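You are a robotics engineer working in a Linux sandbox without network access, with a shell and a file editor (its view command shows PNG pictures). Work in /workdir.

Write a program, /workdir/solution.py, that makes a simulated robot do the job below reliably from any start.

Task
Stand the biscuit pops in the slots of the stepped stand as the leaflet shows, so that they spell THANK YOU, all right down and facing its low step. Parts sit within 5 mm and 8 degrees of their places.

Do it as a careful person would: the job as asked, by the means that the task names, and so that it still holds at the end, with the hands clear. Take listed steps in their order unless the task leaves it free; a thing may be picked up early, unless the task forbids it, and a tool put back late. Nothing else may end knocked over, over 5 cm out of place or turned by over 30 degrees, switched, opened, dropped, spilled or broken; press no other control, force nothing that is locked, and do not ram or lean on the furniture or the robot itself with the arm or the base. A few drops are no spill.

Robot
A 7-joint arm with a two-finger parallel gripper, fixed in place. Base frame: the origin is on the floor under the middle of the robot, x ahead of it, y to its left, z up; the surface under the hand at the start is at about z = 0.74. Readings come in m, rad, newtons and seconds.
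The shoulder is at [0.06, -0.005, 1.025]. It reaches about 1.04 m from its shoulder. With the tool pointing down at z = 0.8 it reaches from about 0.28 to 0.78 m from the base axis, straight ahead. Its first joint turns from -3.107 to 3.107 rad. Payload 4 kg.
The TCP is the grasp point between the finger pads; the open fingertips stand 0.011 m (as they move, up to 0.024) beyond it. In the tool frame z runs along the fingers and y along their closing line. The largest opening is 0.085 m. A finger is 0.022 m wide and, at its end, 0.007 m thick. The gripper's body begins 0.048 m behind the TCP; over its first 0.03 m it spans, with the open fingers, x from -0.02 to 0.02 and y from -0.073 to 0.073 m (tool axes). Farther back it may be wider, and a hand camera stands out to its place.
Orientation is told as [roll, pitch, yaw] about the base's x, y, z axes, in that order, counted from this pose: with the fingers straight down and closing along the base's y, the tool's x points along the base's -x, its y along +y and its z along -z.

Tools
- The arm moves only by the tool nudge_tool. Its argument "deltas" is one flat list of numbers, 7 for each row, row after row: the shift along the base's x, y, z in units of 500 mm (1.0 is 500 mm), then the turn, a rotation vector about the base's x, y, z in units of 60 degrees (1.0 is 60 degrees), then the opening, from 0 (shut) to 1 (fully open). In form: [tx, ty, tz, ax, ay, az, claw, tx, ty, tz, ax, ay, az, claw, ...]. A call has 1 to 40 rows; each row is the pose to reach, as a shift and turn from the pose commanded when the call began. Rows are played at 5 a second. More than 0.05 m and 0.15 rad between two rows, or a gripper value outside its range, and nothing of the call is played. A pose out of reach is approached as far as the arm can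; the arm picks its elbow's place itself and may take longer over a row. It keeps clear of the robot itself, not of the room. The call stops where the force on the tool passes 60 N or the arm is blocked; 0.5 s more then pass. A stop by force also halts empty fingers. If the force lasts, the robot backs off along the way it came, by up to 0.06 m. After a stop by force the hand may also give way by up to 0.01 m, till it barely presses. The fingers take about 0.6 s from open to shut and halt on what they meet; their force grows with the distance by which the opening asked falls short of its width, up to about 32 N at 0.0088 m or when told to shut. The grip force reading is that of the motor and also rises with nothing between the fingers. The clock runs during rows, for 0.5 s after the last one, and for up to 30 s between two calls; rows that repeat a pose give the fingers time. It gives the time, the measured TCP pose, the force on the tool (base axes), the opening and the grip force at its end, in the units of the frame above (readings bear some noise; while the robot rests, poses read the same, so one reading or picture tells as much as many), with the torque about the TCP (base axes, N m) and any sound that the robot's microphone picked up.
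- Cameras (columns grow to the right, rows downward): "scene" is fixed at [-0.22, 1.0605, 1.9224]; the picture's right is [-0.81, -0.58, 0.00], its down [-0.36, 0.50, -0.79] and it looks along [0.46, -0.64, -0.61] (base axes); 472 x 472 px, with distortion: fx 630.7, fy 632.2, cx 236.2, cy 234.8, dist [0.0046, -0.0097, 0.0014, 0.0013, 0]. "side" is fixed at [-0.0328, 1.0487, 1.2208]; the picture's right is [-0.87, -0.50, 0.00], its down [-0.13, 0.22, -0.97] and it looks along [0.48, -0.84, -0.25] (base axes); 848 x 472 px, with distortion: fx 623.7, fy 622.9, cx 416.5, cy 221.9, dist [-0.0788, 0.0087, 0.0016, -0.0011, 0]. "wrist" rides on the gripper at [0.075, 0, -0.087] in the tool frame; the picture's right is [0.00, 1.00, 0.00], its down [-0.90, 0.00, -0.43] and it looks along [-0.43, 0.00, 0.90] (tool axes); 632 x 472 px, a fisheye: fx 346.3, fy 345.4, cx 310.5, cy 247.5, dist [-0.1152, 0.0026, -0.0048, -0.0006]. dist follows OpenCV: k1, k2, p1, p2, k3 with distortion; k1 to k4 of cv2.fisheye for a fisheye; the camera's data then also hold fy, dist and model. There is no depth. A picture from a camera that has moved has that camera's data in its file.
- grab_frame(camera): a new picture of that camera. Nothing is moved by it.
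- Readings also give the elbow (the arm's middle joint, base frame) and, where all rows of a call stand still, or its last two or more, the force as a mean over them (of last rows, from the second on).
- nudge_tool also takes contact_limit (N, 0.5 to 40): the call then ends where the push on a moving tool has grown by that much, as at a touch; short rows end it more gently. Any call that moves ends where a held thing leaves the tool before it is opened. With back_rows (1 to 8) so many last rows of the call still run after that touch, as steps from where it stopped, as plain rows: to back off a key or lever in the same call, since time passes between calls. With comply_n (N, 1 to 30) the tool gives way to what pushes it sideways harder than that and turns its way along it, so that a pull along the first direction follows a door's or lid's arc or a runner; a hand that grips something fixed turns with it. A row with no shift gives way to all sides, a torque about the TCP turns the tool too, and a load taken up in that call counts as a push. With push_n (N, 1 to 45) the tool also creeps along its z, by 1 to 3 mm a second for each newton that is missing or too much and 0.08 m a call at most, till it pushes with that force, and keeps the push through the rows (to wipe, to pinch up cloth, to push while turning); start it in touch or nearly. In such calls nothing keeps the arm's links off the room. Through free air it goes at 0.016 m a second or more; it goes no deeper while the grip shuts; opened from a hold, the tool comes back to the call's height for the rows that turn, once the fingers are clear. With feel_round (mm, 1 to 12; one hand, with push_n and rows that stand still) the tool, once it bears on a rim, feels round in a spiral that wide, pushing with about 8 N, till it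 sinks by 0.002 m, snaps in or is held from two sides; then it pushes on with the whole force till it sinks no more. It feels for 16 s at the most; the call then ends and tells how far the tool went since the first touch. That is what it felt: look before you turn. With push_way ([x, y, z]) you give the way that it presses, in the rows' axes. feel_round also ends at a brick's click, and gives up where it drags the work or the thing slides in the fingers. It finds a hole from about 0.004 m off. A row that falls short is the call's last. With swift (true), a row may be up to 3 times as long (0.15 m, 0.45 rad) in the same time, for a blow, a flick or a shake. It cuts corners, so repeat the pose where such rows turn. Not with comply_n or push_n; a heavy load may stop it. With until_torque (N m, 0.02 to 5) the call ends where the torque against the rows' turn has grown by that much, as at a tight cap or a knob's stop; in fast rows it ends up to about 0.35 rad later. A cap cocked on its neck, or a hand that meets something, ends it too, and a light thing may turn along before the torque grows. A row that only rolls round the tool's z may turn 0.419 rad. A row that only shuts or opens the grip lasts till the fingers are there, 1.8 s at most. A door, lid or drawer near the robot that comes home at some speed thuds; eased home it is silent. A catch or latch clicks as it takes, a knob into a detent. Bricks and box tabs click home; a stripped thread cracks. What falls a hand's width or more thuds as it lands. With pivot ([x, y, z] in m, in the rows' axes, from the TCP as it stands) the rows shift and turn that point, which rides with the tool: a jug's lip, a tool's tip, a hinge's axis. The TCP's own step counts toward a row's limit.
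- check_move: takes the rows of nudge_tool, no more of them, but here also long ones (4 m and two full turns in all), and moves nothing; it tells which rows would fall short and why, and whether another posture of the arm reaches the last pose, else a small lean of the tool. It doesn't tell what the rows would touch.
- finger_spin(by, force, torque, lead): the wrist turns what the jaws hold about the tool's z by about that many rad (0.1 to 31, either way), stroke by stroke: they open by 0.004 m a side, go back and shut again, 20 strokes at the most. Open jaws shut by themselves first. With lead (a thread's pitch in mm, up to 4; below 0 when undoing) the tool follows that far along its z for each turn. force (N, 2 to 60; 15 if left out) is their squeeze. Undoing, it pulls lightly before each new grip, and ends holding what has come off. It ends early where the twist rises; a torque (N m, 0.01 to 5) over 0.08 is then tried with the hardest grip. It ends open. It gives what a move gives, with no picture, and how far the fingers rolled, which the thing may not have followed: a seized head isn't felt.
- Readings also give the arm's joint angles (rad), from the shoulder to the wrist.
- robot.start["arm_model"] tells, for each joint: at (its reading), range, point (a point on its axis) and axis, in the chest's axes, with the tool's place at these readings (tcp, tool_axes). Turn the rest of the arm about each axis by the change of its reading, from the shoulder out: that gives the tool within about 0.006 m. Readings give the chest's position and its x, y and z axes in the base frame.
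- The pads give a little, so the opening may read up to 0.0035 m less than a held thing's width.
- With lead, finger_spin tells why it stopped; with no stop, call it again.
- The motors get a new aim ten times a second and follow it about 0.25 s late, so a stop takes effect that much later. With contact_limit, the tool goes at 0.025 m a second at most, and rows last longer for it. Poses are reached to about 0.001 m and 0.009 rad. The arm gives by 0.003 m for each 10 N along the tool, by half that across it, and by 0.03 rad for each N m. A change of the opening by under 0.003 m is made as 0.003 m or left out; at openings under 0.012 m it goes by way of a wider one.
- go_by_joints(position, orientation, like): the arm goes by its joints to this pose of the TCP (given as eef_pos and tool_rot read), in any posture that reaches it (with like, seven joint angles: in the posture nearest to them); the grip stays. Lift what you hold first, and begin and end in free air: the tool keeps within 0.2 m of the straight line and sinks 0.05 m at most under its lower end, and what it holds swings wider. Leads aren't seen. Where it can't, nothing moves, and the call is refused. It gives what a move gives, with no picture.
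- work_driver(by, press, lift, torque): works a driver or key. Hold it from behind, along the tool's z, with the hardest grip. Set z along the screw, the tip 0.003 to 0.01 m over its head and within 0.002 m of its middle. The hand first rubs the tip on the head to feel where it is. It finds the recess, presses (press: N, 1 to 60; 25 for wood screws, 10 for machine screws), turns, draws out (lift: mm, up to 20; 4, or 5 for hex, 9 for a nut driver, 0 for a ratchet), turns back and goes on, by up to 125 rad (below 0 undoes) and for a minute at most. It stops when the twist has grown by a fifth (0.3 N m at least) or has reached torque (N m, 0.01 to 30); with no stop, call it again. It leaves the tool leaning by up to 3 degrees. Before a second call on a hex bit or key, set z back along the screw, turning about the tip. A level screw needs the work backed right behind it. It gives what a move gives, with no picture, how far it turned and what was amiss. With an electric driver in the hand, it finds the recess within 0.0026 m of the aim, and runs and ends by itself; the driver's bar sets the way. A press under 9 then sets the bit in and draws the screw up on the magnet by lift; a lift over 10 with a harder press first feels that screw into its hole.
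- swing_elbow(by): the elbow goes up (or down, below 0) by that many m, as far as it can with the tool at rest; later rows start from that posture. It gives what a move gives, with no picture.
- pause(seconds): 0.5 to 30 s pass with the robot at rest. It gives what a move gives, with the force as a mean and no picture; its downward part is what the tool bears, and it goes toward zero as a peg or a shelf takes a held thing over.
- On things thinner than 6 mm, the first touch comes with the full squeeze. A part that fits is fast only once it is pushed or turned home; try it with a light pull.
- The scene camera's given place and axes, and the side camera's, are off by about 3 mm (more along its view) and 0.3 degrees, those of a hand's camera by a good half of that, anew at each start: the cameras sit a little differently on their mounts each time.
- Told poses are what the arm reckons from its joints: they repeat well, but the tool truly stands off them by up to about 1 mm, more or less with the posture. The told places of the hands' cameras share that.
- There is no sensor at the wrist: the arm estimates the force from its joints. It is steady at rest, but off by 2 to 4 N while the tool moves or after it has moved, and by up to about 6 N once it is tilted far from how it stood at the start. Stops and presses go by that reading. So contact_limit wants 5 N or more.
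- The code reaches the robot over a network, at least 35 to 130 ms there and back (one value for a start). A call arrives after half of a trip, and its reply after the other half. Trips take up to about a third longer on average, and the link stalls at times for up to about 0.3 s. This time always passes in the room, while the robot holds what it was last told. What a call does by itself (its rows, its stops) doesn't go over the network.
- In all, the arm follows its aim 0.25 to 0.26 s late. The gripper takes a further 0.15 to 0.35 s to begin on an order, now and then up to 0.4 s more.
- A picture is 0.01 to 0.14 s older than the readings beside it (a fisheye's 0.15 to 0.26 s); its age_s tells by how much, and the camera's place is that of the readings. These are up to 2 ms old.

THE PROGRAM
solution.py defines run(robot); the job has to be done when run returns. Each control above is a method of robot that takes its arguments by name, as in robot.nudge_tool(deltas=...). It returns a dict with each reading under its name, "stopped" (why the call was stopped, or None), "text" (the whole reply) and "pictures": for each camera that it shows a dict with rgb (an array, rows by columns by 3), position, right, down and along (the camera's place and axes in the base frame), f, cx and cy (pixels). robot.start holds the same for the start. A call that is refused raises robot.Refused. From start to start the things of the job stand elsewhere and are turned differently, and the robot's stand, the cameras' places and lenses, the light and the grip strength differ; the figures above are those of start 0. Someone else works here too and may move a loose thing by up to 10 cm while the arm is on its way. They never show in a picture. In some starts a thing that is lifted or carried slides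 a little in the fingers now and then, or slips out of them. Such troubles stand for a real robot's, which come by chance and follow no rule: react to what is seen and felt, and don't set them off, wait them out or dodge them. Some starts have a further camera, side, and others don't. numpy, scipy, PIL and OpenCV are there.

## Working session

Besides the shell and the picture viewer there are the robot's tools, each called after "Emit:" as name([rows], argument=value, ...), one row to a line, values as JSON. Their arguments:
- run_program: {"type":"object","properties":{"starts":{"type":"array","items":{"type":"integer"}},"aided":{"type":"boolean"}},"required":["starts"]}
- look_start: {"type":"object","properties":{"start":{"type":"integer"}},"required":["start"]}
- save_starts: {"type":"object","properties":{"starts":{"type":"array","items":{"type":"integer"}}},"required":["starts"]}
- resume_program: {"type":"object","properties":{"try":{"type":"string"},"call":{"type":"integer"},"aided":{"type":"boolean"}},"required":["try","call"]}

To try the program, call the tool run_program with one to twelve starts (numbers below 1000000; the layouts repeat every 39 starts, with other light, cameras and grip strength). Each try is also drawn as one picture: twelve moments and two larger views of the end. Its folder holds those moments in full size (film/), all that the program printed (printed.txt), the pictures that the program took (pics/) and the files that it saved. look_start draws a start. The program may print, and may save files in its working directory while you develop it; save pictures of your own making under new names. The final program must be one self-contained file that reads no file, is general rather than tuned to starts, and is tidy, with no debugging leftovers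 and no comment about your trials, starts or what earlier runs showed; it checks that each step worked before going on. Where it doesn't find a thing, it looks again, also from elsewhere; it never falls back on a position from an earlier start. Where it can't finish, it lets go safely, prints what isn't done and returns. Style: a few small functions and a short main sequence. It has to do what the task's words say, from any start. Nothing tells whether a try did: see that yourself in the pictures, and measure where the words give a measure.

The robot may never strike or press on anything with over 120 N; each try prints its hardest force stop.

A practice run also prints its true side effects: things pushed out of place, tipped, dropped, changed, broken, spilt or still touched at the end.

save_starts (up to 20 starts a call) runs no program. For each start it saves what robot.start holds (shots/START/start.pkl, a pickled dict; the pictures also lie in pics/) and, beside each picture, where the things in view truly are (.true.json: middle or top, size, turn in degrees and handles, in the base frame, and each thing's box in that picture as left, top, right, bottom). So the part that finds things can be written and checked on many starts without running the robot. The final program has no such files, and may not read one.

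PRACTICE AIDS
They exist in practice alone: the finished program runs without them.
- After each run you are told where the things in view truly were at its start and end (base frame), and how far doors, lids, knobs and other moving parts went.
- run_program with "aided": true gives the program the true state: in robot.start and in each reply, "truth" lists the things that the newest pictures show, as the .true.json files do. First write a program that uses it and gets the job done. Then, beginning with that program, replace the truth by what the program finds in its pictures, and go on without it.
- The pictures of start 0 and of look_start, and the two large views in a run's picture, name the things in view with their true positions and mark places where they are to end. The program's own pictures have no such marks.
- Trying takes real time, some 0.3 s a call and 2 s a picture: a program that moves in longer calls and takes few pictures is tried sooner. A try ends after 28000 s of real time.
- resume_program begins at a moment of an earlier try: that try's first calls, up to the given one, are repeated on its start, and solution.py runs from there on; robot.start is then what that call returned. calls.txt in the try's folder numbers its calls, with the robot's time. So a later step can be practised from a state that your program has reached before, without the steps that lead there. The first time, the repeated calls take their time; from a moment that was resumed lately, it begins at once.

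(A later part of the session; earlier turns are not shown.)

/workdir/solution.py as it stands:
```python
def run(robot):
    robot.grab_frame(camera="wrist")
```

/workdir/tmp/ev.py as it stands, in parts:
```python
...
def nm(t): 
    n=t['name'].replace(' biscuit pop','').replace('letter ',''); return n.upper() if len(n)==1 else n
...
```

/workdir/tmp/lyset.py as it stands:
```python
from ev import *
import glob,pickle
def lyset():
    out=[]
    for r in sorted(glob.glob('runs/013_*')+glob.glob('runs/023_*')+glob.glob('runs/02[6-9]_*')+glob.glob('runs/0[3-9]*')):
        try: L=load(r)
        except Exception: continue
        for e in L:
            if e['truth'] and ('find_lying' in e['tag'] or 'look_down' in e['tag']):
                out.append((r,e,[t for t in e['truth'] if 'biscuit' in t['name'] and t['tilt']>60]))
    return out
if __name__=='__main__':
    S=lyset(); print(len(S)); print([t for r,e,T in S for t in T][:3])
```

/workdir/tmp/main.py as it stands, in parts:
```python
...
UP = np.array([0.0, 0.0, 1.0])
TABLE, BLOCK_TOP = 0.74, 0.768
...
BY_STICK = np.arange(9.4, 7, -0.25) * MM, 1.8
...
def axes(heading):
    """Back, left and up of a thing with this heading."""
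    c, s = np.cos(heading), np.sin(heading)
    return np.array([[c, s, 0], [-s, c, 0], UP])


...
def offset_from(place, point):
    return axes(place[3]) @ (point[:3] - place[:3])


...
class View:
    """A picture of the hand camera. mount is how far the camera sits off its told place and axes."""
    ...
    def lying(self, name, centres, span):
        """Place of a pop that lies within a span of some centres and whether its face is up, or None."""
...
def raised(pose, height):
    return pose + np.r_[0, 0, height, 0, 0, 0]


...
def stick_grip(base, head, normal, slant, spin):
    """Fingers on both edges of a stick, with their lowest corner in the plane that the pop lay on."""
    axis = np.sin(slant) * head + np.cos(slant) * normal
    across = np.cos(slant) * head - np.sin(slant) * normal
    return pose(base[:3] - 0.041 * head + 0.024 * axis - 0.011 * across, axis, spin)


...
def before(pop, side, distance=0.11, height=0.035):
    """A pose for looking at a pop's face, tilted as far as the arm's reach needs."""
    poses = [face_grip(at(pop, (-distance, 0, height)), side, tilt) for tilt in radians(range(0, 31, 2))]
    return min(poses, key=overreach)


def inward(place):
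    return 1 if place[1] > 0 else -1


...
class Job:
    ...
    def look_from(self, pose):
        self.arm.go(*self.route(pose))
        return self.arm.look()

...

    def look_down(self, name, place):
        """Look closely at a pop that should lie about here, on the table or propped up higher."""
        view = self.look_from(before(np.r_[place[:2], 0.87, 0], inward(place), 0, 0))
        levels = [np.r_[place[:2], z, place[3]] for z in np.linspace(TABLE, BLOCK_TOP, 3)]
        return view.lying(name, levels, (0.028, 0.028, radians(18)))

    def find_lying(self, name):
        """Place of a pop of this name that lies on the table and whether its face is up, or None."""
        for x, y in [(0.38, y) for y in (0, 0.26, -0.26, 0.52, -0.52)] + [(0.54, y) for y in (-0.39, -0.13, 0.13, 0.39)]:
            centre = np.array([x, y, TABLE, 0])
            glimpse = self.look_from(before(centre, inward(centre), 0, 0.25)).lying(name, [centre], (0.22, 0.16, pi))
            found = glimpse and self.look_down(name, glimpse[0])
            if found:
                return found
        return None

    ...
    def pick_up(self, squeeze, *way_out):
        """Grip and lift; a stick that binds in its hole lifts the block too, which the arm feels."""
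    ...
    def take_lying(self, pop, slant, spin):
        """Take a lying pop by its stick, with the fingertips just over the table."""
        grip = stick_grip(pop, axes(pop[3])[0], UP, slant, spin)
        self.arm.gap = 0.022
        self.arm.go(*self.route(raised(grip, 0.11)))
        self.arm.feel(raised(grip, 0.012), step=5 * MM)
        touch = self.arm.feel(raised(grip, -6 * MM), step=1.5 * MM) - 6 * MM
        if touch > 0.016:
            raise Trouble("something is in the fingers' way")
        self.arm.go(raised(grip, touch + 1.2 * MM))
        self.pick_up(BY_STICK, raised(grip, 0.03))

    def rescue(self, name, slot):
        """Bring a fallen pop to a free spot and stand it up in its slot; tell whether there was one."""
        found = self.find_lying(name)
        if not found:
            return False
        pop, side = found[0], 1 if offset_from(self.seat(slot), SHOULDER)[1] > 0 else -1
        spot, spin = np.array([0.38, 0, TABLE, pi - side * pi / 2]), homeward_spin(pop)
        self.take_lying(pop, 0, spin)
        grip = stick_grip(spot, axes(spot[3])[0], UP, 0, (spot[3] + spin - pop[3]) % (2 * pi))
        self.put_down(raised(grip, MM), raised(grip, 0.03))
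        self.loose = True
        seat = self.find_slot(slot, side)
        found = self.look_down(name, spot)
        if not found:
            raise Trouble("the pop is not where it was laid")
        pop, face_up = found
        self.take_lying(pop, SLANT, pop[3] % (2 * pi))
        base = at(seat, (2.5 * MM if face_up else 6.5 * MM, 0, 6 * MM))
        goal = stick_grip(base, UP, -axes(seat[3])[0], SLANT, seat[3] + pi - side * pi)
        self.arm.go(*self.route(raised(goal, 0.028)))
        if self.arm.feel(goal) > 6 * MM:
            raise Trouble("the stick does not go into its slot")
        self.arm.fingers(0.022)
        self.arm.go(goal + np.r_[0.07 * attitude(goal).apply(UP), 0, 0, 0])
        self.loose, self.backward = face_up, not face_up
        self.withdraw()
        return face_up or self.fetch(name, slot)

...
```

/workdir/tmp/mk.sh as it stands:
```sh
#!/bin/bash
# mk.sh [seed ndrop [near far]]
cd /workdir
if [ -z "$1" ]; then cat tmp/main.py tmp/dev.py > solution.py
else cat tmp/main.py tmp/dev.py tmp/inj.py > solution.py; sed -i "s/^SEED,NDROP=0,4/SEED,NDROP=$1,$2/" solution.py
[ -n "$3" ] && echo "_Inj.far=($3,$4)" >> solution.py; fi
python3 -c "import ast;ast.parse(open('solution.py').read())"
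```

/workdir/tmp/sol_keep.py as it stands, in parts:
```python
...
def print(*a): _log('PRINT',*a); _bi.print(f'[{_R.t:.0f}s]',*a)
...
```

```bash
cd /workdir; python3 - <<'E'
s=open('tmp/main.py').read()
def rep(a,b):
    global s
    assert s.count(a)==1,(s.count(a),a)
    s=s.replace(a,b)
rep('''    def look_down(self, name, place):
        """Look closely at a pop that should lie about here, on the table or propped up higher."""
        view = self.look_from(before(np.r_[place[:2], 0.87, 0], inward(place), 0, 0))
        levels = [np.r_[place[:2], z, place[3]] for z in np.linspace(TABLE, BLOCK_TOP, 3)]
        return view.lying(name, levels, (0.028, 0.028, radians(18)))
''','''    def look_down(self, name, place, heights):
        """Look closely at a pop that should lie about here, at one of these heights."""
        view = self.look_from(before(np.r_[place[:2], 0.87, 0], inward(place), 0, 0))
        return view.lying(name, [np.r_[place[:2], z, place[3]] for z in heights], (0.028, 0.028, radians(18)))
''')
rep("self.look_down(name, glimpse[0])","self.look_down(name, glimpse[0], np.linspace(TABLE, BLOCK_TOP, 3))")
rep("self.look_down(name, spot)","self.look_down(name, spot, [TABLE])")
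rep('"""Place of a pop of this name that lies on the table and whether its face is up, or None."""','"""Place of a fallen pop of this name and whether its face is up, or None."""')
rep('''        """Take a lying pop by its stick, with the fingertips just over the table."""
        grip = stick_grip(pop, axes(pop[3])[0], UP, slant, spin)
''','''        """Take a lying pop by its stick, with the fingertips just over what it lies on."""
        grip = stick_grip(np.r_[pop[:2], TABLE], axes(pop[3])[0], UP, slant, spin)
''')
rep('''        if touch > 0.016:
''','''        if touch > pop[2] - TABLE + 0.017:
''')
rep("self.pick_up(BY_STICK, raised(grip, 0.03))","self.pick_up(BY_STICK, raised(grip, touch + 0.03))")
open('tmp/main.py','w').write(s)
E
cat > tmp/lyeval6.py <<'E'
from lyset import *
S=lyset(); seen=set()
for r,e,T in S:
    if 'look_down' not in e['tag'] or (r.endswith('023_start106') and e['n']>400): continue
    hp=np.array(e['state']['eef_pos']); V=View(e['cam'],e['mount'])
    T=[t for t in T if norm(np.array(t['centre'][:2])-hp[:2])<0.07]
    if len(T)!=1: continue
    t=T[0]; key=(r,t['name'],*np.round(t['centre'],2))
    if key in seen: continue
    seen.add(key)
    d=np.array(t['centre'][:2])-hp[:2]; h=radians(t['yaw']+90)
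    if axes(h)[0,:2]@d>0: h+=pi
    f=V.lying(nm(t),[np.r_[hp[:2],z,h] for z in np.linspace(TABLE,BLOCK_TOP,3)],(.028,.028,radians(18)))
    up=abs((np.degrees(h)-t['yaw']-90+180)%360-180)<90
    if not f or f[1]!=up or f[0][2]>TABLE or t['centre'][2]>.747: print(r[5:],nm(t),t['centre'],t['tilt'],up,f and (f[0][2],f[1],offset_from(f[0],np.array(t['centre']))[:2]*1e3))
print(len(seen))
E
python3 tmp/lyeval6.py
```

```text
013_start105 flower [0.379, 0.028, 0.745] 90 False (np.float64(0.754), False, array([-23.54,  -0.7 ]))
013_start105 A [0.445, -0.272, 0.746] 90 False (np.float64(0.754), False, array([-30.19,  -0.24]))
013_start105 A [0.379, 0.027, 0.746] 90 False (np.float64(0.754), False, array([-22.6 ,  -0.75]))
023_start105 flower [0.385, -0.098, 0.745] 90 False (np.float64(0.754), False, array([-31.26,   2.82]))
023_start105 flower [0.38, 0.028, 0.745] 90 False (np.float64(0.754), False, array([-23.75,   0.14]))
023_start105 T [0.38, 0.025, 0.746] 90 False (np.float64(0.754), False, array([-21.85,  -0.15]))
023_start105 H [0.452, 0.074, 0.746] 90 False (np.float64(0.754), False, array([-22.18,   2.99]))
023_start105 H [0.38, 0.026, 0.746] 90 False (np.float64(0.754), False, array([-22.8 ,   0.05]))
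023_start106 flower [0.395, -0.14, 0.744] 90 False (np.float64(0.754), False, array([-28.65,   5.36]))
023_start106 flower [0.388, -0.153, 0.744] 90 False (np.float64(0.754), False, array([-30.96,   4.05]))
023_start107 T [0.492, -0.027, 0.746] 90 False (np.float64(0.754), False, array([-30.45,   1.81]))
023_start107 T [0.38, 0.027, 0.746] 90 False (np.float64(0.754), False, array([-22.8 ,  -0.45]))
023_start107 N [0.449, -0.051, 0.746] 90 False (np.float64(0.754), False, array([-27.77,   3.62]))
023_start107 N [0.38, 0.026, 0.746] 90 False (np.float64(0.754), False, array([-22.36,   0.05]))
026_start105 flower [0.348, -0.161, 0.745] 90 True (np.float64(0.754), True, array([-29.73,   3.42]))
026_start105 flower [0.381, 0.028, 0.745] 90 True (np.float64(0.754), True, array([-24.2,  -0.6]))
026_start105 flower [0.379, 0.025, 0.745] 90 True (np.float64(0.754), True, array([-23.6 ,  -1.05]))
026_start106 teddy [0.338, -0.189, 0.747] 93 False (np.float64(0.754), False, array([-30.04,   0.15]))
026_start106 Y [0.373, -0.118, 0.746] 90 False (np.float64(0.754), False, array([-30.65,   1.04]))
026_start106 Y [0.38, 0.028, 0.745] 90 False (np.float64(0.754), False, array([-22.55,  -0.6 ]))
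026_start106 U [0.493, 0.232, 0.761] 109 True (np.float64(0.74), True, array([-24.95,   5.6 ]))
026_start106 U [0.5, 0.235, 0.762] 111 True (np.float64(0.74), True, array([-24.57,   5.75]))
026_start107 T [0.413, -0.051, 0.746] 90 False (np.float64(0.754), False, array([-30.24,  -1.21]))
026_start107 T [0.379, 0.027, 0.746] 90 False (np.float64(0.754), False, array([-22.41,  -1.25]))
026_start107 H [0.49, -0.1, 0.746] 90 False (np.float64(0.754), False, array([-28.57,  -0.2 ]))
026_start107 H [0.381, 0.024, 0.746] 90 False (np.float64(0.754), False, array([-22.  ,  -0.95]))
026_start107 A [0.591, -0.309, 0.774] 90 True (np.float64(0.768), True, array([-26.3 ,  -0.86]))
63
```

```bash
cd /workdir; sed -i 's/np.linspace(TABLE, BLOCK_TOP, 3))/(TABLE, BLOCK_TOP))/; s/spot, \[TABLE\])/spot, (TABLE,))/' tmp/main.py; sed -i 's/np.linspace(TABLE,BLOCK_TOP,3)/(TABLE,BLOCK_TOP)/' tmp/lyeval6.py; python3 tmp/lyeval6.py; tmp/mk.sh 1 3
```

```text
026_start105 flower [0.348, -0.161, 0.745] 90 True (np.float64(0.74), False, array([-28.25,   0.17]))
026_start106 U [0.493, 0.232, 0.761] 109 True (np.float64(0.74), True, array([-24.95,   5.6 ]))
026_start106 U [0.5, 0.235, 0.762] 111 True (np.float64(0.74), True, array([-24.57,   5.75]))
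026_start107 A [0.591, -0.309, 0.774] 90 True (np.float64(0.768), True, array([-26.3 ,  -0.86]))
63
```

Emit:
run_program(starts=[105,106,108,109], aided=true)

```text
start 105: the program ran to its end; ended at 815 s after 418 calls; force stops 0; side effects: none; picture: runs/029_start105/film.png
truly, at the start (base frame, m): stepped stand middle [0.6, 0.046, 0.795], turned -98.0 degrees; teddy biscuit pop middle [0.634, 0.358, 0.794], turned -103.0 degrees; flower biscuit pop middle [0.628, -0.32, 0.793], turned -92.0 degrees; teddy biscuit pop middle [0.555, -0.23, 0.794], turned -92.0 degrees; letter t biscuit pop middle [0.552, 0.347, 0.794], turned -103.0 degrees; letter h biscuit pop middle [0.607, 0.245, 0.794], turned -103.0 degrees; letter a biscuit pop middle [0.631, -0.204, 0.794], turned -92.0 degrees; letter n biscuit pop middle [0.552, -0.288, 0.794], turned -92.0 degrees; letter k biscuit pop middle [0.646, 0.415, 0.794], turned -103.0 degrees; heart biscuit pop middle [0.566, 0.403, 0.793], turned -103.0 degrees; letter y biscuit pop middle [0.556, -0.172, 0.794], turned -92.0 degrees; letter o biscuit pop middle [0.62, 0.302, 0.794], turned -103.0 degrees; letter u biscuit pop middle [0.54, 0.29, 0.794], turned -103.0 degrees; heart biscuit pop middle [0.63, -0.262, 0.793], turned -92.0 degrees; waiting block middle [0.595, -0.246, 0.754], turned -92.0 degrees; pop display leaflet middle [0.85, 0.064, 0.873], turned -88.0 degrees
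truly, at the end (base frame, m): stepped stand middle [0.6, 0.046, 0.795], turned -98.0 degrees; teddy biscuit pop middle [0.636, -0.04, 0.876], turned -98.0 degrees; flower biscuit pop middle [0.647, 0.041, 0.875], turned -98.0 degrees; teddy biscuit pop middle [0.657, 0.118, 0.876], turned -98.0 degrees; letter t biscuit pop middle [0.611, 0.154, 0.836], turned -98.0 degrees; letter h biscuit pop middle [0.604, 0.1, 0.836], turned -98.0 degrees; letter a biscuit pop middle [0.597, 0.047, 0.836], turned -98.0 degrees; letter n biscuit pop middle [0.59, -0.006, 0.836], turned -98.0 degrees; letter k biscuit pop middle [0.582, -0.06, 0.836], turned -98.0 degrees; heart biscuit pop middle [0.533, -0.053, 0.795], turned -98.0 degrees; letter y biscuit pop middle [0.554, 0.107, 0.796], turned -98.0 degrees; letter o biscuit pop middle [0.547, 0.054, 0.796], turned -98.0 degrees; letter u biscuit pop middle [0.539, 0.0, 0.796], turned -98.0 degrees; heart biscuit pop middle [0.562, 0.161, 0.795], turned -98.0 degrees; waiting block middle [0.594, -0.246, 0.754], turned -92.0 degrees
[99s] flower: INJECTED DROP at [ 0.6  -0.32  0.96]
[158s] found flower ([0.457, -0.393], -8, True) 
[316s] T: INJECTED DROP at [0.52 0.35 0.96]
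[359s] found T ([0.436, 0.37], 166, False) 
[808s] All pops stand in their slots.

start 106: the program ran to its end; ended at 1024 s after 444 calls; force stops 0; side effects: none; picture: runs/029_start106/film.png
truly, at the start (base frame, m): stepped stand middle [0.563, -0.04, 0.795], turned -90.0 degrees; teddy biscuit pop middle [0.622, 0.274, 0.794], turned -85.0 degrees; flower biscuit pop middle [0.621, -0.419, 0.793], turned -98.0 degrees; teddy biscuit pop middle [0.557, -0.322, 0.794], turned -98.0 degrees; letter t biscuit pop middle [0.548, 0.239, 0.794], turned -85.0 degrees; letter h biscuit pop middle [0.631, 0.158, 0.794], turned -85.0 degrees; letter a biscuit pop middle [0.635, -0.303, 0.794], turned -98.0 degrees; letter n biscuit pop middle [0.548, -0.38, 0.794], turned -98.0 degrees; letter k biscuit pop middle [0.616, 0.332, 0.794], turned -85.0 degrees; heart biscuit pop middle [0.544, 0.297, 0.793], turned -85.0 degrees; letter y biscuit pop middle [0.564, -0.265, 0.794], turned -98.0 degrees; letter o biscuit pop middle [0.626, 0.216, 0.794], turned -85.0 degrees; letter u biscuit pop middle [0.553, 0.181, 0.794], turned -85.0 degrees; heart biscuit pop middle [0.628, -0.361, 0.793], turned -98.0 degrees; drying block middle [0.589, 0.242, 0.754], turned -85.0 degrees
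truly, at the end (base frame, m): stepped stand middle [0.563, -0.04, 0.795], turned -90.0 degrees; teddy biscuit pop middle [0.611, -0.12, 0.876], turned -90.0 degrees; flower biscuit pop middle [0.61, -0.04, 0.875], turned -90.0 degrees; teddy biscuit pop middle [0.609, 0.039, 0.876], turned -90.0 degrees; letter t biscuit pop middle [0.559, 0.068, 0.836], turned -90.0 degrees; letter h biscuit pop middle [0.516, 0.025, 0.797], turned -125.0 degrees; letter a biscuit pop middle [0.559, -0.04, 0.836], turned -90.0 degrees; letter n biscuit pop middle [0.563, -0.095, 0.836], turned -90.0 degrees; letter k biscuit pop middle [0.56, -0.148, 0.836], turned -90.0 degrees; heart biscuit pop middle [0.511, -0.148, 0.795], turned -90.0 degrees; letter y biscuit pop middle [0.509, 0.013, 0.796], turned -90.0 degrees; letter o biscuit pop middle [0.509, -0.04, 0.796], turned -90.0 degrees; letter u biscuit pop middle [0.51, -0.095, 0.796], turned -90.0 degrees; heart biscuit pop middle [0.509, 0.066, 0.795], turned -89.0 degrees; drying block middle [0.589, 0.242, 0.754], turned -85.0 degrees
[136s] teddy: INJECTED DROP at [ 0.44 -0.12  0.96]
[192s] found teddy ([0.377, -0.314], 54, True) 
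[341s] H: INJECTED DROP at [0.55 0.01 0.93]
[472s] found H None [('letter h', [0.53, 0.021, 0.815], -109.0, 90)]
[541s] H: no such pop is in sight
[674s] heart: INJECTED DROP at [ 0.44 -0.09  0.95]
[708s] found heart ([0.364, -0.099], 137, False) 
[1017s] Not in place: H

start 108: the program ran to its end; ended at 1241 s after 574 calls; force stops 0; side effects: none; picture: runs/029_start108/film.png
truly, at the start (base frame, m): stepped stand middle [0.671, 0.086, 0.795], turned -97.0 degrees; teddy biscuit pop middle [0.7, 0.405, 0.794], turned -96.0 degrees; flower biscuit pop middle [0.702, -0.267, 0.793], turned -90.0 degrees; teddy biscuit pop middle [0.625, -0.18, 0.794], turned -90.0 degrees; letter t biscuit pop middle [0.62, 0.383, 0.794], turned -96.0 degrees; letter h biscuit pop middle [0.687, 0.289, 0.794], turned -96.0 degrees; letter a biscuit pop middle [0.701, -0.151, 0.794], turned -90.0 degrees; letter n biscuit pop middle [0.625, -0.238, 0.794], turned -90.0 degrees; letter k biscuit pop middle [0.705, 0.462, 0.794], turned -96.0 degrees; heart biscuit pop middle [0.627, 0.441, 0.793], turned -96.0 degrees; letter y biscuit pop middle [0.625, -0.122, 0.794], turned -90.0 degrees; letter o biscuit pop middle [0.693, 0.347, 0.794], turned -96.0 degrees; letter u biscuit pop middle [0.615, 0.326, 0.794], turned -96.0 degrees; heart biscuit pop middle [0.701, -0.209, 0.793], turned -90.0 degrees; waiting block middle [0.666, -0.195, 0.754], turned -90.0 degrees
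truly, at the end (base frame, m): stepped stand middle [0.671, 0.088, 0.795], turned -98.0 degrees; teddy biscuit pop middle [0.707, 0.005, 0.876], turned -98.0 degrees; flower biscuit pop middle [0.718, 0.081, 0.875], turned -98.0 degrees; teddy biscuit pop middle [0.728, 0.16, 0.876], turned -98.0 degrees; letter t biscuit pop middle [0.682, 0.195, 0.836], turned -98.0 degrees; letter h biscuit pop middle [0.675, 0.142, 0.836], turned -98.0 degrees; letter a biscuit pop middle [0.574, -0.205, 0.746], turned 0.0 degrees; letter n biscuit pop middle [0.66, 0.035, 0.836], turned -98.0 degrees; letter k biscuit pop middle [0.652, -0.019, 0.836], turned -98.0 degrees; heart biscuit pop middle [0.604, -0.012, 0.795], turned -98.0 degrees; letter y biscuit pop middle [0.625, 0.149, 0.796], turned -98.0 degrees; letter o biscuit pop middle [0.618, 0.095, 0.796], turned -98.0 degrees; letter u biscuit pop middle [0.614, 0.044, 0.796], turned -98.0 degrees; heart biscuit pop middle [0.633, 0.203, 0.795], turned -98.0 degrees
[236s] A: INJECTED DROP at [ 0.67 -0.15  0.96]
[298s] found A ([0.574, -0.18], 90, True) 
[307s] A: something is in the fingers' way
[367s] found A ([0.574, -0.179], 90, True) 
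[376s] A: something is in the fingers' way
[438s] found A ([0.574, -0.179], 90, True) 
[447s] A: something is in the fingers' way
[508s] found A ([0.574, -0.179], 90, True) 
[518s] A: something is in the fingers' way
[589s] K: INJECTED DROP at [0.57 0.24 0.95]
[636s] found K ([0.36, 0.197], 39, False) 
[943s] heart: INJECTED DROP at [ 0.54 -0.01  0.96]
[970s] found heart ([0.546, -0.027], -103, True) 
[985s] heart: something is in the fingers' way
[1012s] found heart ([0.546, -0.027], -104, True) 
[1059s] heart: the fingers closed on nothing
[1086s] found heart ([0.546, -0.027], -103, True) 
[1234s] Not in place: A

start 109: the program ran to its end; ended at 1048 s after 491 calls; force stops 0; side effects: none; picture: runs/029_start109/film.png
truly, at the start (base frame, m): stepped stand middle [0.579, -0.048, 0.795], turned -95.0 degrees; teddy biscuit pop middle [0.641, 0.27, 0.794], turned -96.0 degrees; flower biscuit pop middle [0.652, -0.417, 0.793], turned -90.0 degrees; teddy biscuit pop middle [0.576, -0.33, 0.794], turned -90.0 degrees; letter t biscuit pop middle [0.561, 0.249, 0.794], turned -96.0 degrees; letter h biscuit pop middle [0.628, 0.155, 0.794], turned -96.0 degrees; letter a biscuit pop middle [0.651, -0.301, 0.794], turned -90.0 degrees; letter n biscuit pop middle [0.575, -0.388, 0.794], turned -90.0 degrees; letter k biscuit pop middle [0.646, 0.328, 0.794], turned -96.0 degrees; heart biscuit pop middle [0.568, 0.306, 0.793], turned -96.0 degrees; letter y biscuit pop middle [0.575, -0.272, 0.794], turned -90.0 degrees; letter o biscuit pop middle [0.634, 0.212, 0.794], turned -96.0 degrees; letter u biscuit pop middle [0.556, 0.191, 0.794], turned -96.0 degrees; heart biscuit pop middle [0.652, -0.359, 0.793], turned -90.0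 degrees; waiting block middle [0.616, -0.345, 0.754], turned -90.0 degrees
truly, at the end (base frame, m): stepped stand middle [0.579, -0.048, 0.795], turned -95.0 degrees; teddy biscuit pop middle [0.618, -0.132, 0.876], turned -95.0 degrees; flower biscuit pop middle [0.629, -0.053, 0.875], turned -95.0 degrees; teddy biscuit pop middle [0.633, 0.027, 0.876], turned -95.0 degrees; letter t biscuit pop middle [0.585, 0.06, 0.836], turned -95.0 degrees; letter h biscuit pop middle [0.58, 0.007, 0.836], turned -95.0 degrees; letter a biscuit pop middle [0.575, -0.048, 0.836], turned -95.0 degrees; letter n biscuit pop middle [0.57, -0.102, 0.836], turned -95.0 degrees; letter k biscuit pop middle [0.565, -0.156, 0.836], turned -95.0 degrees; heart biscuit pop middle [0.517, -0.15, 0.795], turned -95.0 degrees; letter y biscuit pop middle [0.531, 0.011, 0.796], turned -95.0 degrees; letter o biscuit pop middle [0.525, -0.043, 0.796], turned -95.0 degrees; letter u biscuit pop middle [0.52, -0.097, 0.796], turned -95.0 degrees; heart biscuit pop middle [0.536, 0.064, 0.795], turned -95.0 degrees; drying block middle [0.603, 0.245, 0.754], turned -96.0 degrees
[55s] teddy: INJECTED DROP at [ 0.44 -0.28  0.96]
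[120s] found teddy ([0.332, -0.316], -161, False) 
[407s] A: INJECTED DROP at [ 0.44 -0.28  0.96]
[469s] found A ([0.414, -0.286], -183, False) 
[813s] heart: INJECTED DROP at [0.54 0.31 0.96]
[858s] found heart ([0.464, 0.317], 175, False) 
[974s] heart: something is in the fingers' way
[1040s] All pops stand in their slots.
```

```bash
cd /workdir && wc tmp/main.py && sed -n 1,330p tmp/main.py
```

```text
  672  4131 32094 tmp/main.py
"""Stand the biscuit pops in the stepped stand so that they spell THANK YOU.

A place is [x, y, z, heading]; a thing's own axes are back, left and up, and a pop's origin is the
middle of its biscuit. A tool pose is [x, y, z, lean about x, lean about y, spin]. The spin stays
between 0 and a full turn, so the wrist never winds up. Things are found by fitting models of their
colour edges to the pictures of the hand camera.
"""
import cv2
import numpy as np
from numpy import pi, radians
from numpy.linalg import norm
from scipy.optimize import least_squares
from scipy.spatial.transform import Rotation

# ---------------------------------------------------------------- the job and its measures

MM = 0.001
UP = np.array([0.0, 0.0, 1.0])
TABLE, BLOCK_TOP = 0.74, 0.768
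STICK, SEATED = 0.074, 0.052  # a biscuit's middle over its stick's tip, and over its slot's mouth
# The leaflet's steps, in order: how far back, how high, the slots' pitch, the pops from the left.
STEPS = [(0.05, 0.85, 0.080, ["teddy", "flower", "teddy"]),
         (0.00, 0.81, 0.054, ["T", "H", "A", "N", "K"]),
         (-0.05, 0.77, 0.054, ["heart", "Y", "O", "U", "heart"])]
SLOTS = [(name, np.array([x, pitch * ((len(row) - 1) / 2 - i), z]))
         for x, z, pitch, row in STEPS for i, name in enumerate(row)]

HOME = np.array([0.42, 0, 1.08, 0, 0, pi / 2])
POSTURE = [0, 0.25, 0, 1.5, 0, 1.4, -1.57]
SHOULDER, WRIST, REACH = np.array([0.06, 0, 1.025]), 0.31, 0.722
CRUISE, LANE = 0.955, 0.12  # the hand travels this high, this far before the stand's middle
SLANT = radians(55)  # lean of the hand as it takes a lying pop to stand it up
BY_FACES = np.array([7.5, 6, 4.5]) * MM, 9  # the openings to try, and the grip force that is enough
BY_STICK = np.arange(9.4, 7, -0.25) * MM, 1.8


class Trouble(Exception):
    """A step did not work."""


def axes(heading):
    """Back, left and up of a thing with this heading."""
    c, s = np.cos(heading), np.sin(heading)
    return np.array([[c, s, 0], [-s, c, 0], UP])


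def at(place, offset):
    """The place that lies at an offset in another place's own axes."""
    return np.r_[place[:3] + np.asarray(offset) @ axes(place[3]), place[3]]


def offset_from(place, point):
    return axes(place[3]) @ (point[:3] - place[:3])


def lattice(place, span, step):
    """Places round a place: span and step are for back, left and heading."""
    ticks = [np.linspace(-s, s, 2 * round(s / d) + 1) for s, d in zip(span, step)]
    grid = np.stack(np.meshgrid(*ticks), -1).reshape(-1, 3)
    return place + np.c_[grid[:, :2] @ axes(place[3])[:2], grid[:, 2]]


# ---------------------------------------------------------------- edge models
# A model has one row for each bit of edge: a point on either side and the change of tone between.
# They are drawn in mm, with outlines running anticlockwise.

def tone(rgb):
    """Colour and brightness on a log scale: steps in it don't depend on the light."""
    r, g, b = np.moveaxis(np.log(np.float32(rgb) + 6), -1, 0)
    return np.stack([r - g, b - g, 0.133 * (r + g + b)], -1)


def edge(path, inner, outer, colours, spacing=3):
    path = np.array(path, float)
    length = np.r_[0, np.cumsum(norm(np.diff(path, axis=0), axis=1))]
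    ticks = np.linspace(0, length[-1], round(length[-1] / spacing) + 1)
    knots = np.stack([np.interp(ticks, length, column) for column in path.T], 1)
    middle, ahead = (knots[1:] + knots[:-1]) / 2, np.diff(knots, axis=0)
    out = ahead[:, ::-1] * [1, -1] / norm(ahead, axis=1)[:, None]
    contrast = np.tile(tone(colours[0]) - tone(colours[1]), (len(out), 1))
    return np.c_[middle + inner * out, middle + outer * out, contrast]


def stroke(path, width, colours, spacing=3):
    return np.r_[edge(path, 0, width, colours, spacing), edge(path, 0, -width, colours, spacing)]


def drawn(origin, plane, *edges):
    rows = np.concatenate(edges)
    return np.c_[(origin + rows[:, :2] @ plane) * MM, (origin + rows[:, 2:4] @ plane) * MM, rows[:, 4:]]


def ring(rx, ry=None, x=0, y=0, start=0):
    angle = np.linspace(start, 2 * pi, 49)
    return np.c_[x + rx * np.cos(angle), y + (ry or rx) * np.sin(angle)]


def mirrored(*half):
    return np.r_[np.array(half), np.array(half[-2::-1]) * [-1, 1]]


WHITE, GREY, BLACK, CREAM = (200, 200, 200), (140, 140, 140), (55, 55, 55), (225, 205, 180)
WOOD, SHADE, BIRCH, GOLD = (190, 150, 105), (155, 118, 78), (185, 145, 100), (170, 145, 90)
BISCUIT, FUR, BROWN, YELLOW = (205, 150, 90), (185, 140, 105), (135, 105, 75), (195, 170, 60)
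PINK, GREEN, PURPLE, INK, ROSE = (200, 105, 130), (120, 165, 120), (145, 110, 175), (95, 35, 55), (130, 85, 100)
FLAT, FRONT, SIDE = np.array([[(0, -1, 0), (1, 0, 0)], [(0, -1, 0), UP], [(1, 0, 0), UP]])
HEART = mirrored((0, -20.5), (17.5, -2.5), (22, 6), (22, 12.5), (17.5, 18.5), (11, 20.5), (4.5, 17.5), (0, 12.5))
TEDDY = mirrored((0, -21), (16, -21), (21, -16), (22, -11), (19, -5), (12.5, 1), (15.5, 8), (16, 19), (12, 23),
                 (8, 20.5), (0, 21))
FLOWER = ring(1) * (19 + 1.7 * np.cos(np.linspace(0, 12 * pi, 49)))[:, None]
LETTERS = {"T": [[(-8, 10), (8, 10)], [(0, 9), (0, -10.5)]],
           "H": [[(-7.3, 10.5), (-7.3, -10.5)], [(7.3, 10.5), (7.3, -10.5)], [(-4.5, 0), (4.5, 0)]],
           "A": [[(-8.3, -11), (0, 11), (8.3, -11)], [(-3.5, -3.5), (3.5, -3.5)]],
           "N": [[(-7.3, -10.5), (-7.3, 10.5), (7.3, -10.5), (7.3, 10.5)]],
           "K": [[(-6.8, 10.5), (-6.8, -10.5)], [(7.2, 10.5), (-5, 0), (7.2, -10.5)]],
           "Y": [[(-8.5, 10.5), (0, 0), (8.5, 10.5)], [(0, 0), (0, -10.5)]],
           "O": [ring(8.8, 10)],
           "U": [[(-7.5, 10.5), *ring(7.5, y=-2.8, start=pi), (7.5, 10.5)]]}


def decoration(name):
    """The rim of a pop's icing, and the marks that are piped on it."""
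    if name == "teddy":
        eyes = [edge(ring(1, x=x, y=12), -1, 2, (BROWN, FUR), 1.5) for x in (-7.3, 7.3)]
        muzzle = edge(ring(5.4, y=5), -1.5, 1.5, (CREAM, FUR))
        belly = edge(HEART * 0.28 - [0, 10.5], -1.5, 1.5, (PINK, FUR), 1.5)
        return edge(TEDDY[5:-5] * 0.9, -1.5, 1.5, (FUR, BISCUIT)), [*eyes, muzzle, belly]
    if name == "flower":
        return edge(FLOWER, -2, 2, (YELLOW, BISCUIT)), [edge(ring(5.5), -2, 2, (WHITE, YELLOW), 2)]
    if name == "heart":
        return edge(HEART, -2, 2, (PURPLE, BISCUIT)), []
    icing = GREEN if name in "YOU" else PINK
    return edge(ring(19.6), -2, 2, (icing, BISCUIT), 4), [stroke(line, 3, (INK, icing)) for line in LETTERS[name]]


def standing_pop(name):
    rim, marks = decoration(name)
    return np.concatenate([drawn((-4.8, 0, 0), FRONT, rim)] + [drawn((-6.8, 0, 0), FRONT, mark) for mark in marks])


def lying_pop(name, face_up):
    """A pop that lies flat, head to the back; the origin is on the table under its biscuit."""
    stick = edge([(-4.75, -26), (-4.75, -72), (4.75, -72), (4.75, -26)], -2, 2, (BIRCH, SHADE), 4)
    if face_up:
        rim, marks = decoration(name)
        return np.r_[drawn((0, 0, 9), FLAT, rim, *marks)[::2], drawn((0, 0, 4), FLAT, stick)]
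    outline = {"teddy": TEDDY, "heart": HEART * 1.03, "flower": FLOWER * 1.05}.get(name, ring(21.5))
    return np.r_[drawn((0, 0, 10), FLAT, edge(outline, -2, 2, (BISCUIT, SHADE), 4)), drawn((0, 0, 8), FLAT, stick)]


def stand_step(x, z):
    """The pink stripe on a step's riser, and the ends of its tread."""
    stripe = stroke([(-138, 0), (138, 0)], 14, (ROSE, WHITE), 20)
    ends = [edge([(140 * s, -20 * s), (140 * s, 20 * s)], -5, 5, (WHITE, WOOD), 6) for s in (1, -1)]
    return np.r_[drawn((x - 25, 0, z - 11.5), FRONT, stripe), drawn((x, 0, z), FLAT, *ends)]


FACES = {name: standing_pop(name) for name, _ in SLOTS}
STAND = np.concatenate([stand_step(x / MM, z / MM) for x, z, _, _ in STEPS])
RIM = drawn((0, 0, 0.5), FLAT, edge(mirrored((0, -4.4), (7, -4.4), (8.3, -3), (8.3, 3), (7, 4.4), (0, 4.4)),
                                    0, 2.5, (GOLD, WHITE), 1.5))
RIMS = np.concatenate([RIM[::2] + np.r_[slot, slot, 0, 0, 0] for _, slot in SLOTS])
TIP = drawn((0, 0, 0), SIDE, stroke([(0, 0), (0, 16)], 2.5, (BIRCH, GREY), 2))  # a stick's end, edge on


# ---------------------------------------------------------------- seeing

class View:
    """A picture of the hand camera. mount is how far the camera sits off its told place and axes."""

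    def __init__(self, picture, mount):
        self.picture, self.mount = picture, mount
        self.tones = tone(cv2.GaussianBlur(np.float32(picture["rgb"]), (0, 0), 0.8))

    def pixels(self, points):
        p = self.picture
        told = np.array([p["right"], p["down"], p["along"]])
        origin = (p["position"] + self.mount[:3] @ told).astype(points.dtype)
        frame = (Rotation.from_rotvec(self.mount[3:]).as_matrix() @ told).astype(points.dtype)
        x, y, z = np.moveaxis((points - origin) @ frame.T, -1, 0)
        radius = np.hypot(x, y) + 1e-9
        angle = np.arctan2(radius, z)
        scale = angle * np.polyval(np.r_[p["dist"][3::-1], 1].astype(points.dtype), angle * angle) / radius
        return p["cx"] + p["f"] * x * scale, p["cy"] + p["fy"] * y * scale

    def tones_at(self, points, places):
        (x, y, z), c, s = points.T, np.cos(places[:, 3:]), np.sin(places[:, 3:])
        points = places[:, None, :3] + np.stack(np.broadcast_arrays(c * x - s * y, s * x + c * y, z), -1)
        u, v = self.pixels(points)
        return cv2.remap(self.tones, np.float32(u), np.float32(v), cv2.INTER_LINEAR, borderMode=cv2.BORDER_REPLICATE)

    def scores(self, model, places):
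        """How well the picture shows a model's edges at each place, from -1 to 1."""
        inner, outer, contrast = np.split(np.float32(model), 3, axis=1)
        size, scores = norm(contrast, axis=1), []
        for part in np.array_split(np.float32(places), len(places) // 1000 + 1):
            step = self.tones_at(inner, part) - self.tones_at(outer, part)
            strength = np.sqrt(np.einsum("nmc,nmc->nm", step, step) + (size / 2) ** 2)
            scores.append((np.einsum("nmc,mc->nm", step, contrast) / strength / size).mean(1))
        return np.concatenate(scores)

    def fit(self, model, place, span, step):
        """The best place of a model within a span, and its score."""
        span, step = np.array(span), np.array(step)
        for _ in range(5):
            places = lattice(place, span, step)
            scores = self.scores(model, places)
            place, span, step = places[scores.argmax()], step * (span > 0), step / 2
        return place, scores.max()

    def stand(self, guess):
        """The stand's place, roughly from its steps and then from its slots, and the steps' score."""
        rough, score = self.fit(STAND, guess, (0.17, 0.25, radians(30)), (6 * MM, 10 * MM, radians(2.5)))
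        return self.slots(rough, 0.07)[0], score

    def slots(self, guess, sideways):
        return self.fit(RIMS, guess, (6 * MM, sideways, radians(2)), (2 * MM, 2 * MM, radians(1)))

    def rim(self, guess, span):
        return self.fit(RIM, guess, (span, span, 0), (MM, MM, 1))

    def pops(self, centre, span):
        """Name and place of each pop that stands within a span, with its face this way."""
        step = (3 * MM, 3 * MM, radians(15))
        places, found = lattice(centre, (*span, radians(30)), step), []
        scores = np.max([self.scores(face, places) for face in FACES.values()], 0)
        while scores.max() > 0.3:
            guess = places[scores.argmax()]
            fits = {name: self.fit(face, guess, step, step) for name, face in FACES.items()}
            name = max(fits, key=lambda name: fits[name][1])
            if fits[name][1] > 0.42:
                found.append((name, fits[name][0]))
            scores[norm(places[:, :2] - guess[:2], axis=1) < 0.035] = 0
        return found

    def lying(self, name, centres, span):
        """Place of a pop that lies within a span of some centres and whether its face is up, or None."""
        for face_up, least in ((True, 0.56), (False, 0.5)):
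            model, step = lying_pop(name, face_up), (4 * MM, 4 * MM, radians(6))
            place, score = max((self.fit(model, centre, span, step) for centre in centres), key=lambda fit: fit[1])
            if score > least and norm(place[:2]) > 0.28:
                return place, face_up
        return None

    def standing(self, name, place, span):
        """Place of a pop of this name that stands within a span, or None."""
        return next((pop for seen, pop in self.pops(place, span) if seen == name), None)

    def shows(self, name, seat):
        pop = self.standing(name, seat, (6 * MM, 3 * MM))
        return pop is not None and norm(pop[:2] - seat[:2]) < 8 * MM


def squared(pops):
    """The pops of one block with the heading of its rows, which is more exact than that of a face."""
    if not pops:
        return pops
    heading = np.median([pop[3] for _, pop in pops])
    back, left, _ = axes(heading) @ np.transpose([a[:3] - b[:3] for _, a in pops for _, b in pops])
    row = abs(back) < 0.03
    heading -= back[row] @ left[row] / (left[row] @ left[row] + 0.002)
    return [(name, np.r_[pop[:3], heading]) for name, pop in pops]


def calibrate(views, stand):
    """The stand's exact place and the camera's mount, from the slots' rims in opposite views."""
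    rims = [(view, slot, *view.rim(at(stand, slot), 7 * MM)) for view in views for _, slot in SLOTS]
    rims = [(view, slot, view.pixels(rim[:3])) for view, slot, rim, score in rims if score > 0.25]
    if len(rims) < 10:
        raise Trouble("too few of the stand's slots are in sight")

    def misfit(x):
        for view in views:
            view.mount = x[3:]
        place = np.insert(x[:3], 2, 0)
        misses = [np.subtract(view.pixels(at(place, slot)[:3]), pixel) for view, slot, pixel in rims]
        return np.r_[np.ravel(misses) / 0.5, x[3:6] / 0.002, x[6:] / 0.004]

    x = least_squares(misfit, np.r_[np.delete(stand, 2), np.zeros(6)], loss="soft_l1", x_scale=MM).x
    return np.insert(x[:3], 2, 0), x[3:]


# ---------------------------------------------------------------- tool poses

def pose(position, axis, spin):
    """The pose in which axis points from the fingers to the wrist."""
    hinge = np.cross(UP, axis)
    lean = hinge * np.arctan2(norm(hinge), axis[2]) / max(norm(hinge), 1e-9)
    return np.r_[position[:3], lean[:2], spin]


def attitude(pose):
    return Rotation.from_rotvec([*pose[3:5], 0]) * Rotation.from_rotvec([0, 0, pose[5]])


def raised(pose, height):
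    return pose + np.r_[0, 0, height, 0, 0, 0]


def face_grip(pop, side, tilt=0.0):
    """Fingers on both faces of a biscuit, from above; side 1 puts the camera and the tilt to its right."""
    axis = np.array([0, -side * np.sin(tilt), np.cos(tilt)]) @ axes(pop[3])
    return pose(pop[:3] + 0.028 * axis, axis, pop[3] + pi - side * pi / 2)


def stick_grip(base, head, normal, slant, spin):
    """Fingers on both edges of a stick, with their lowest corner in the plane that the pop lay on."""
    axis = np.sin(slant) * head + np.cos(slant) * normal
    across = np.cos(slant) * head - np.sin(slant) * normal
    return pose(base[:3] - 0.041 * head + 0.024 * axis - 0.011 * across, axis, spin)


def overreach(pose):
    return max(0, norm(pose[:3] + WRIST * attitude(pose).apply(UP) - SHOULDER) - REACH)


def before(pop, side, distance=0.11, height=0.035):
    """A pose for looking at a pop's face, tilted as far as the arm's reach needs."""
    poses = [face_grip(at(pop, (-distance, 0, height)), side, tilt) for tilt in radians(range(0, 31, 2))]
    return min(poses, key=overreach)


def inward(place):
    return 1 if place[1] > 0 else -1


def homeward_spin(pop):
    """Of the two spins that grip a lying stick, the one with the camera on the robot's side."""
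    bearing = np.arctan2(pop[1], pop[0] - SHOULDER[0])
    return bearing + ((pop[3] - bearing + pi / 2) % pi - pi / 2) % (2 * pi)
```

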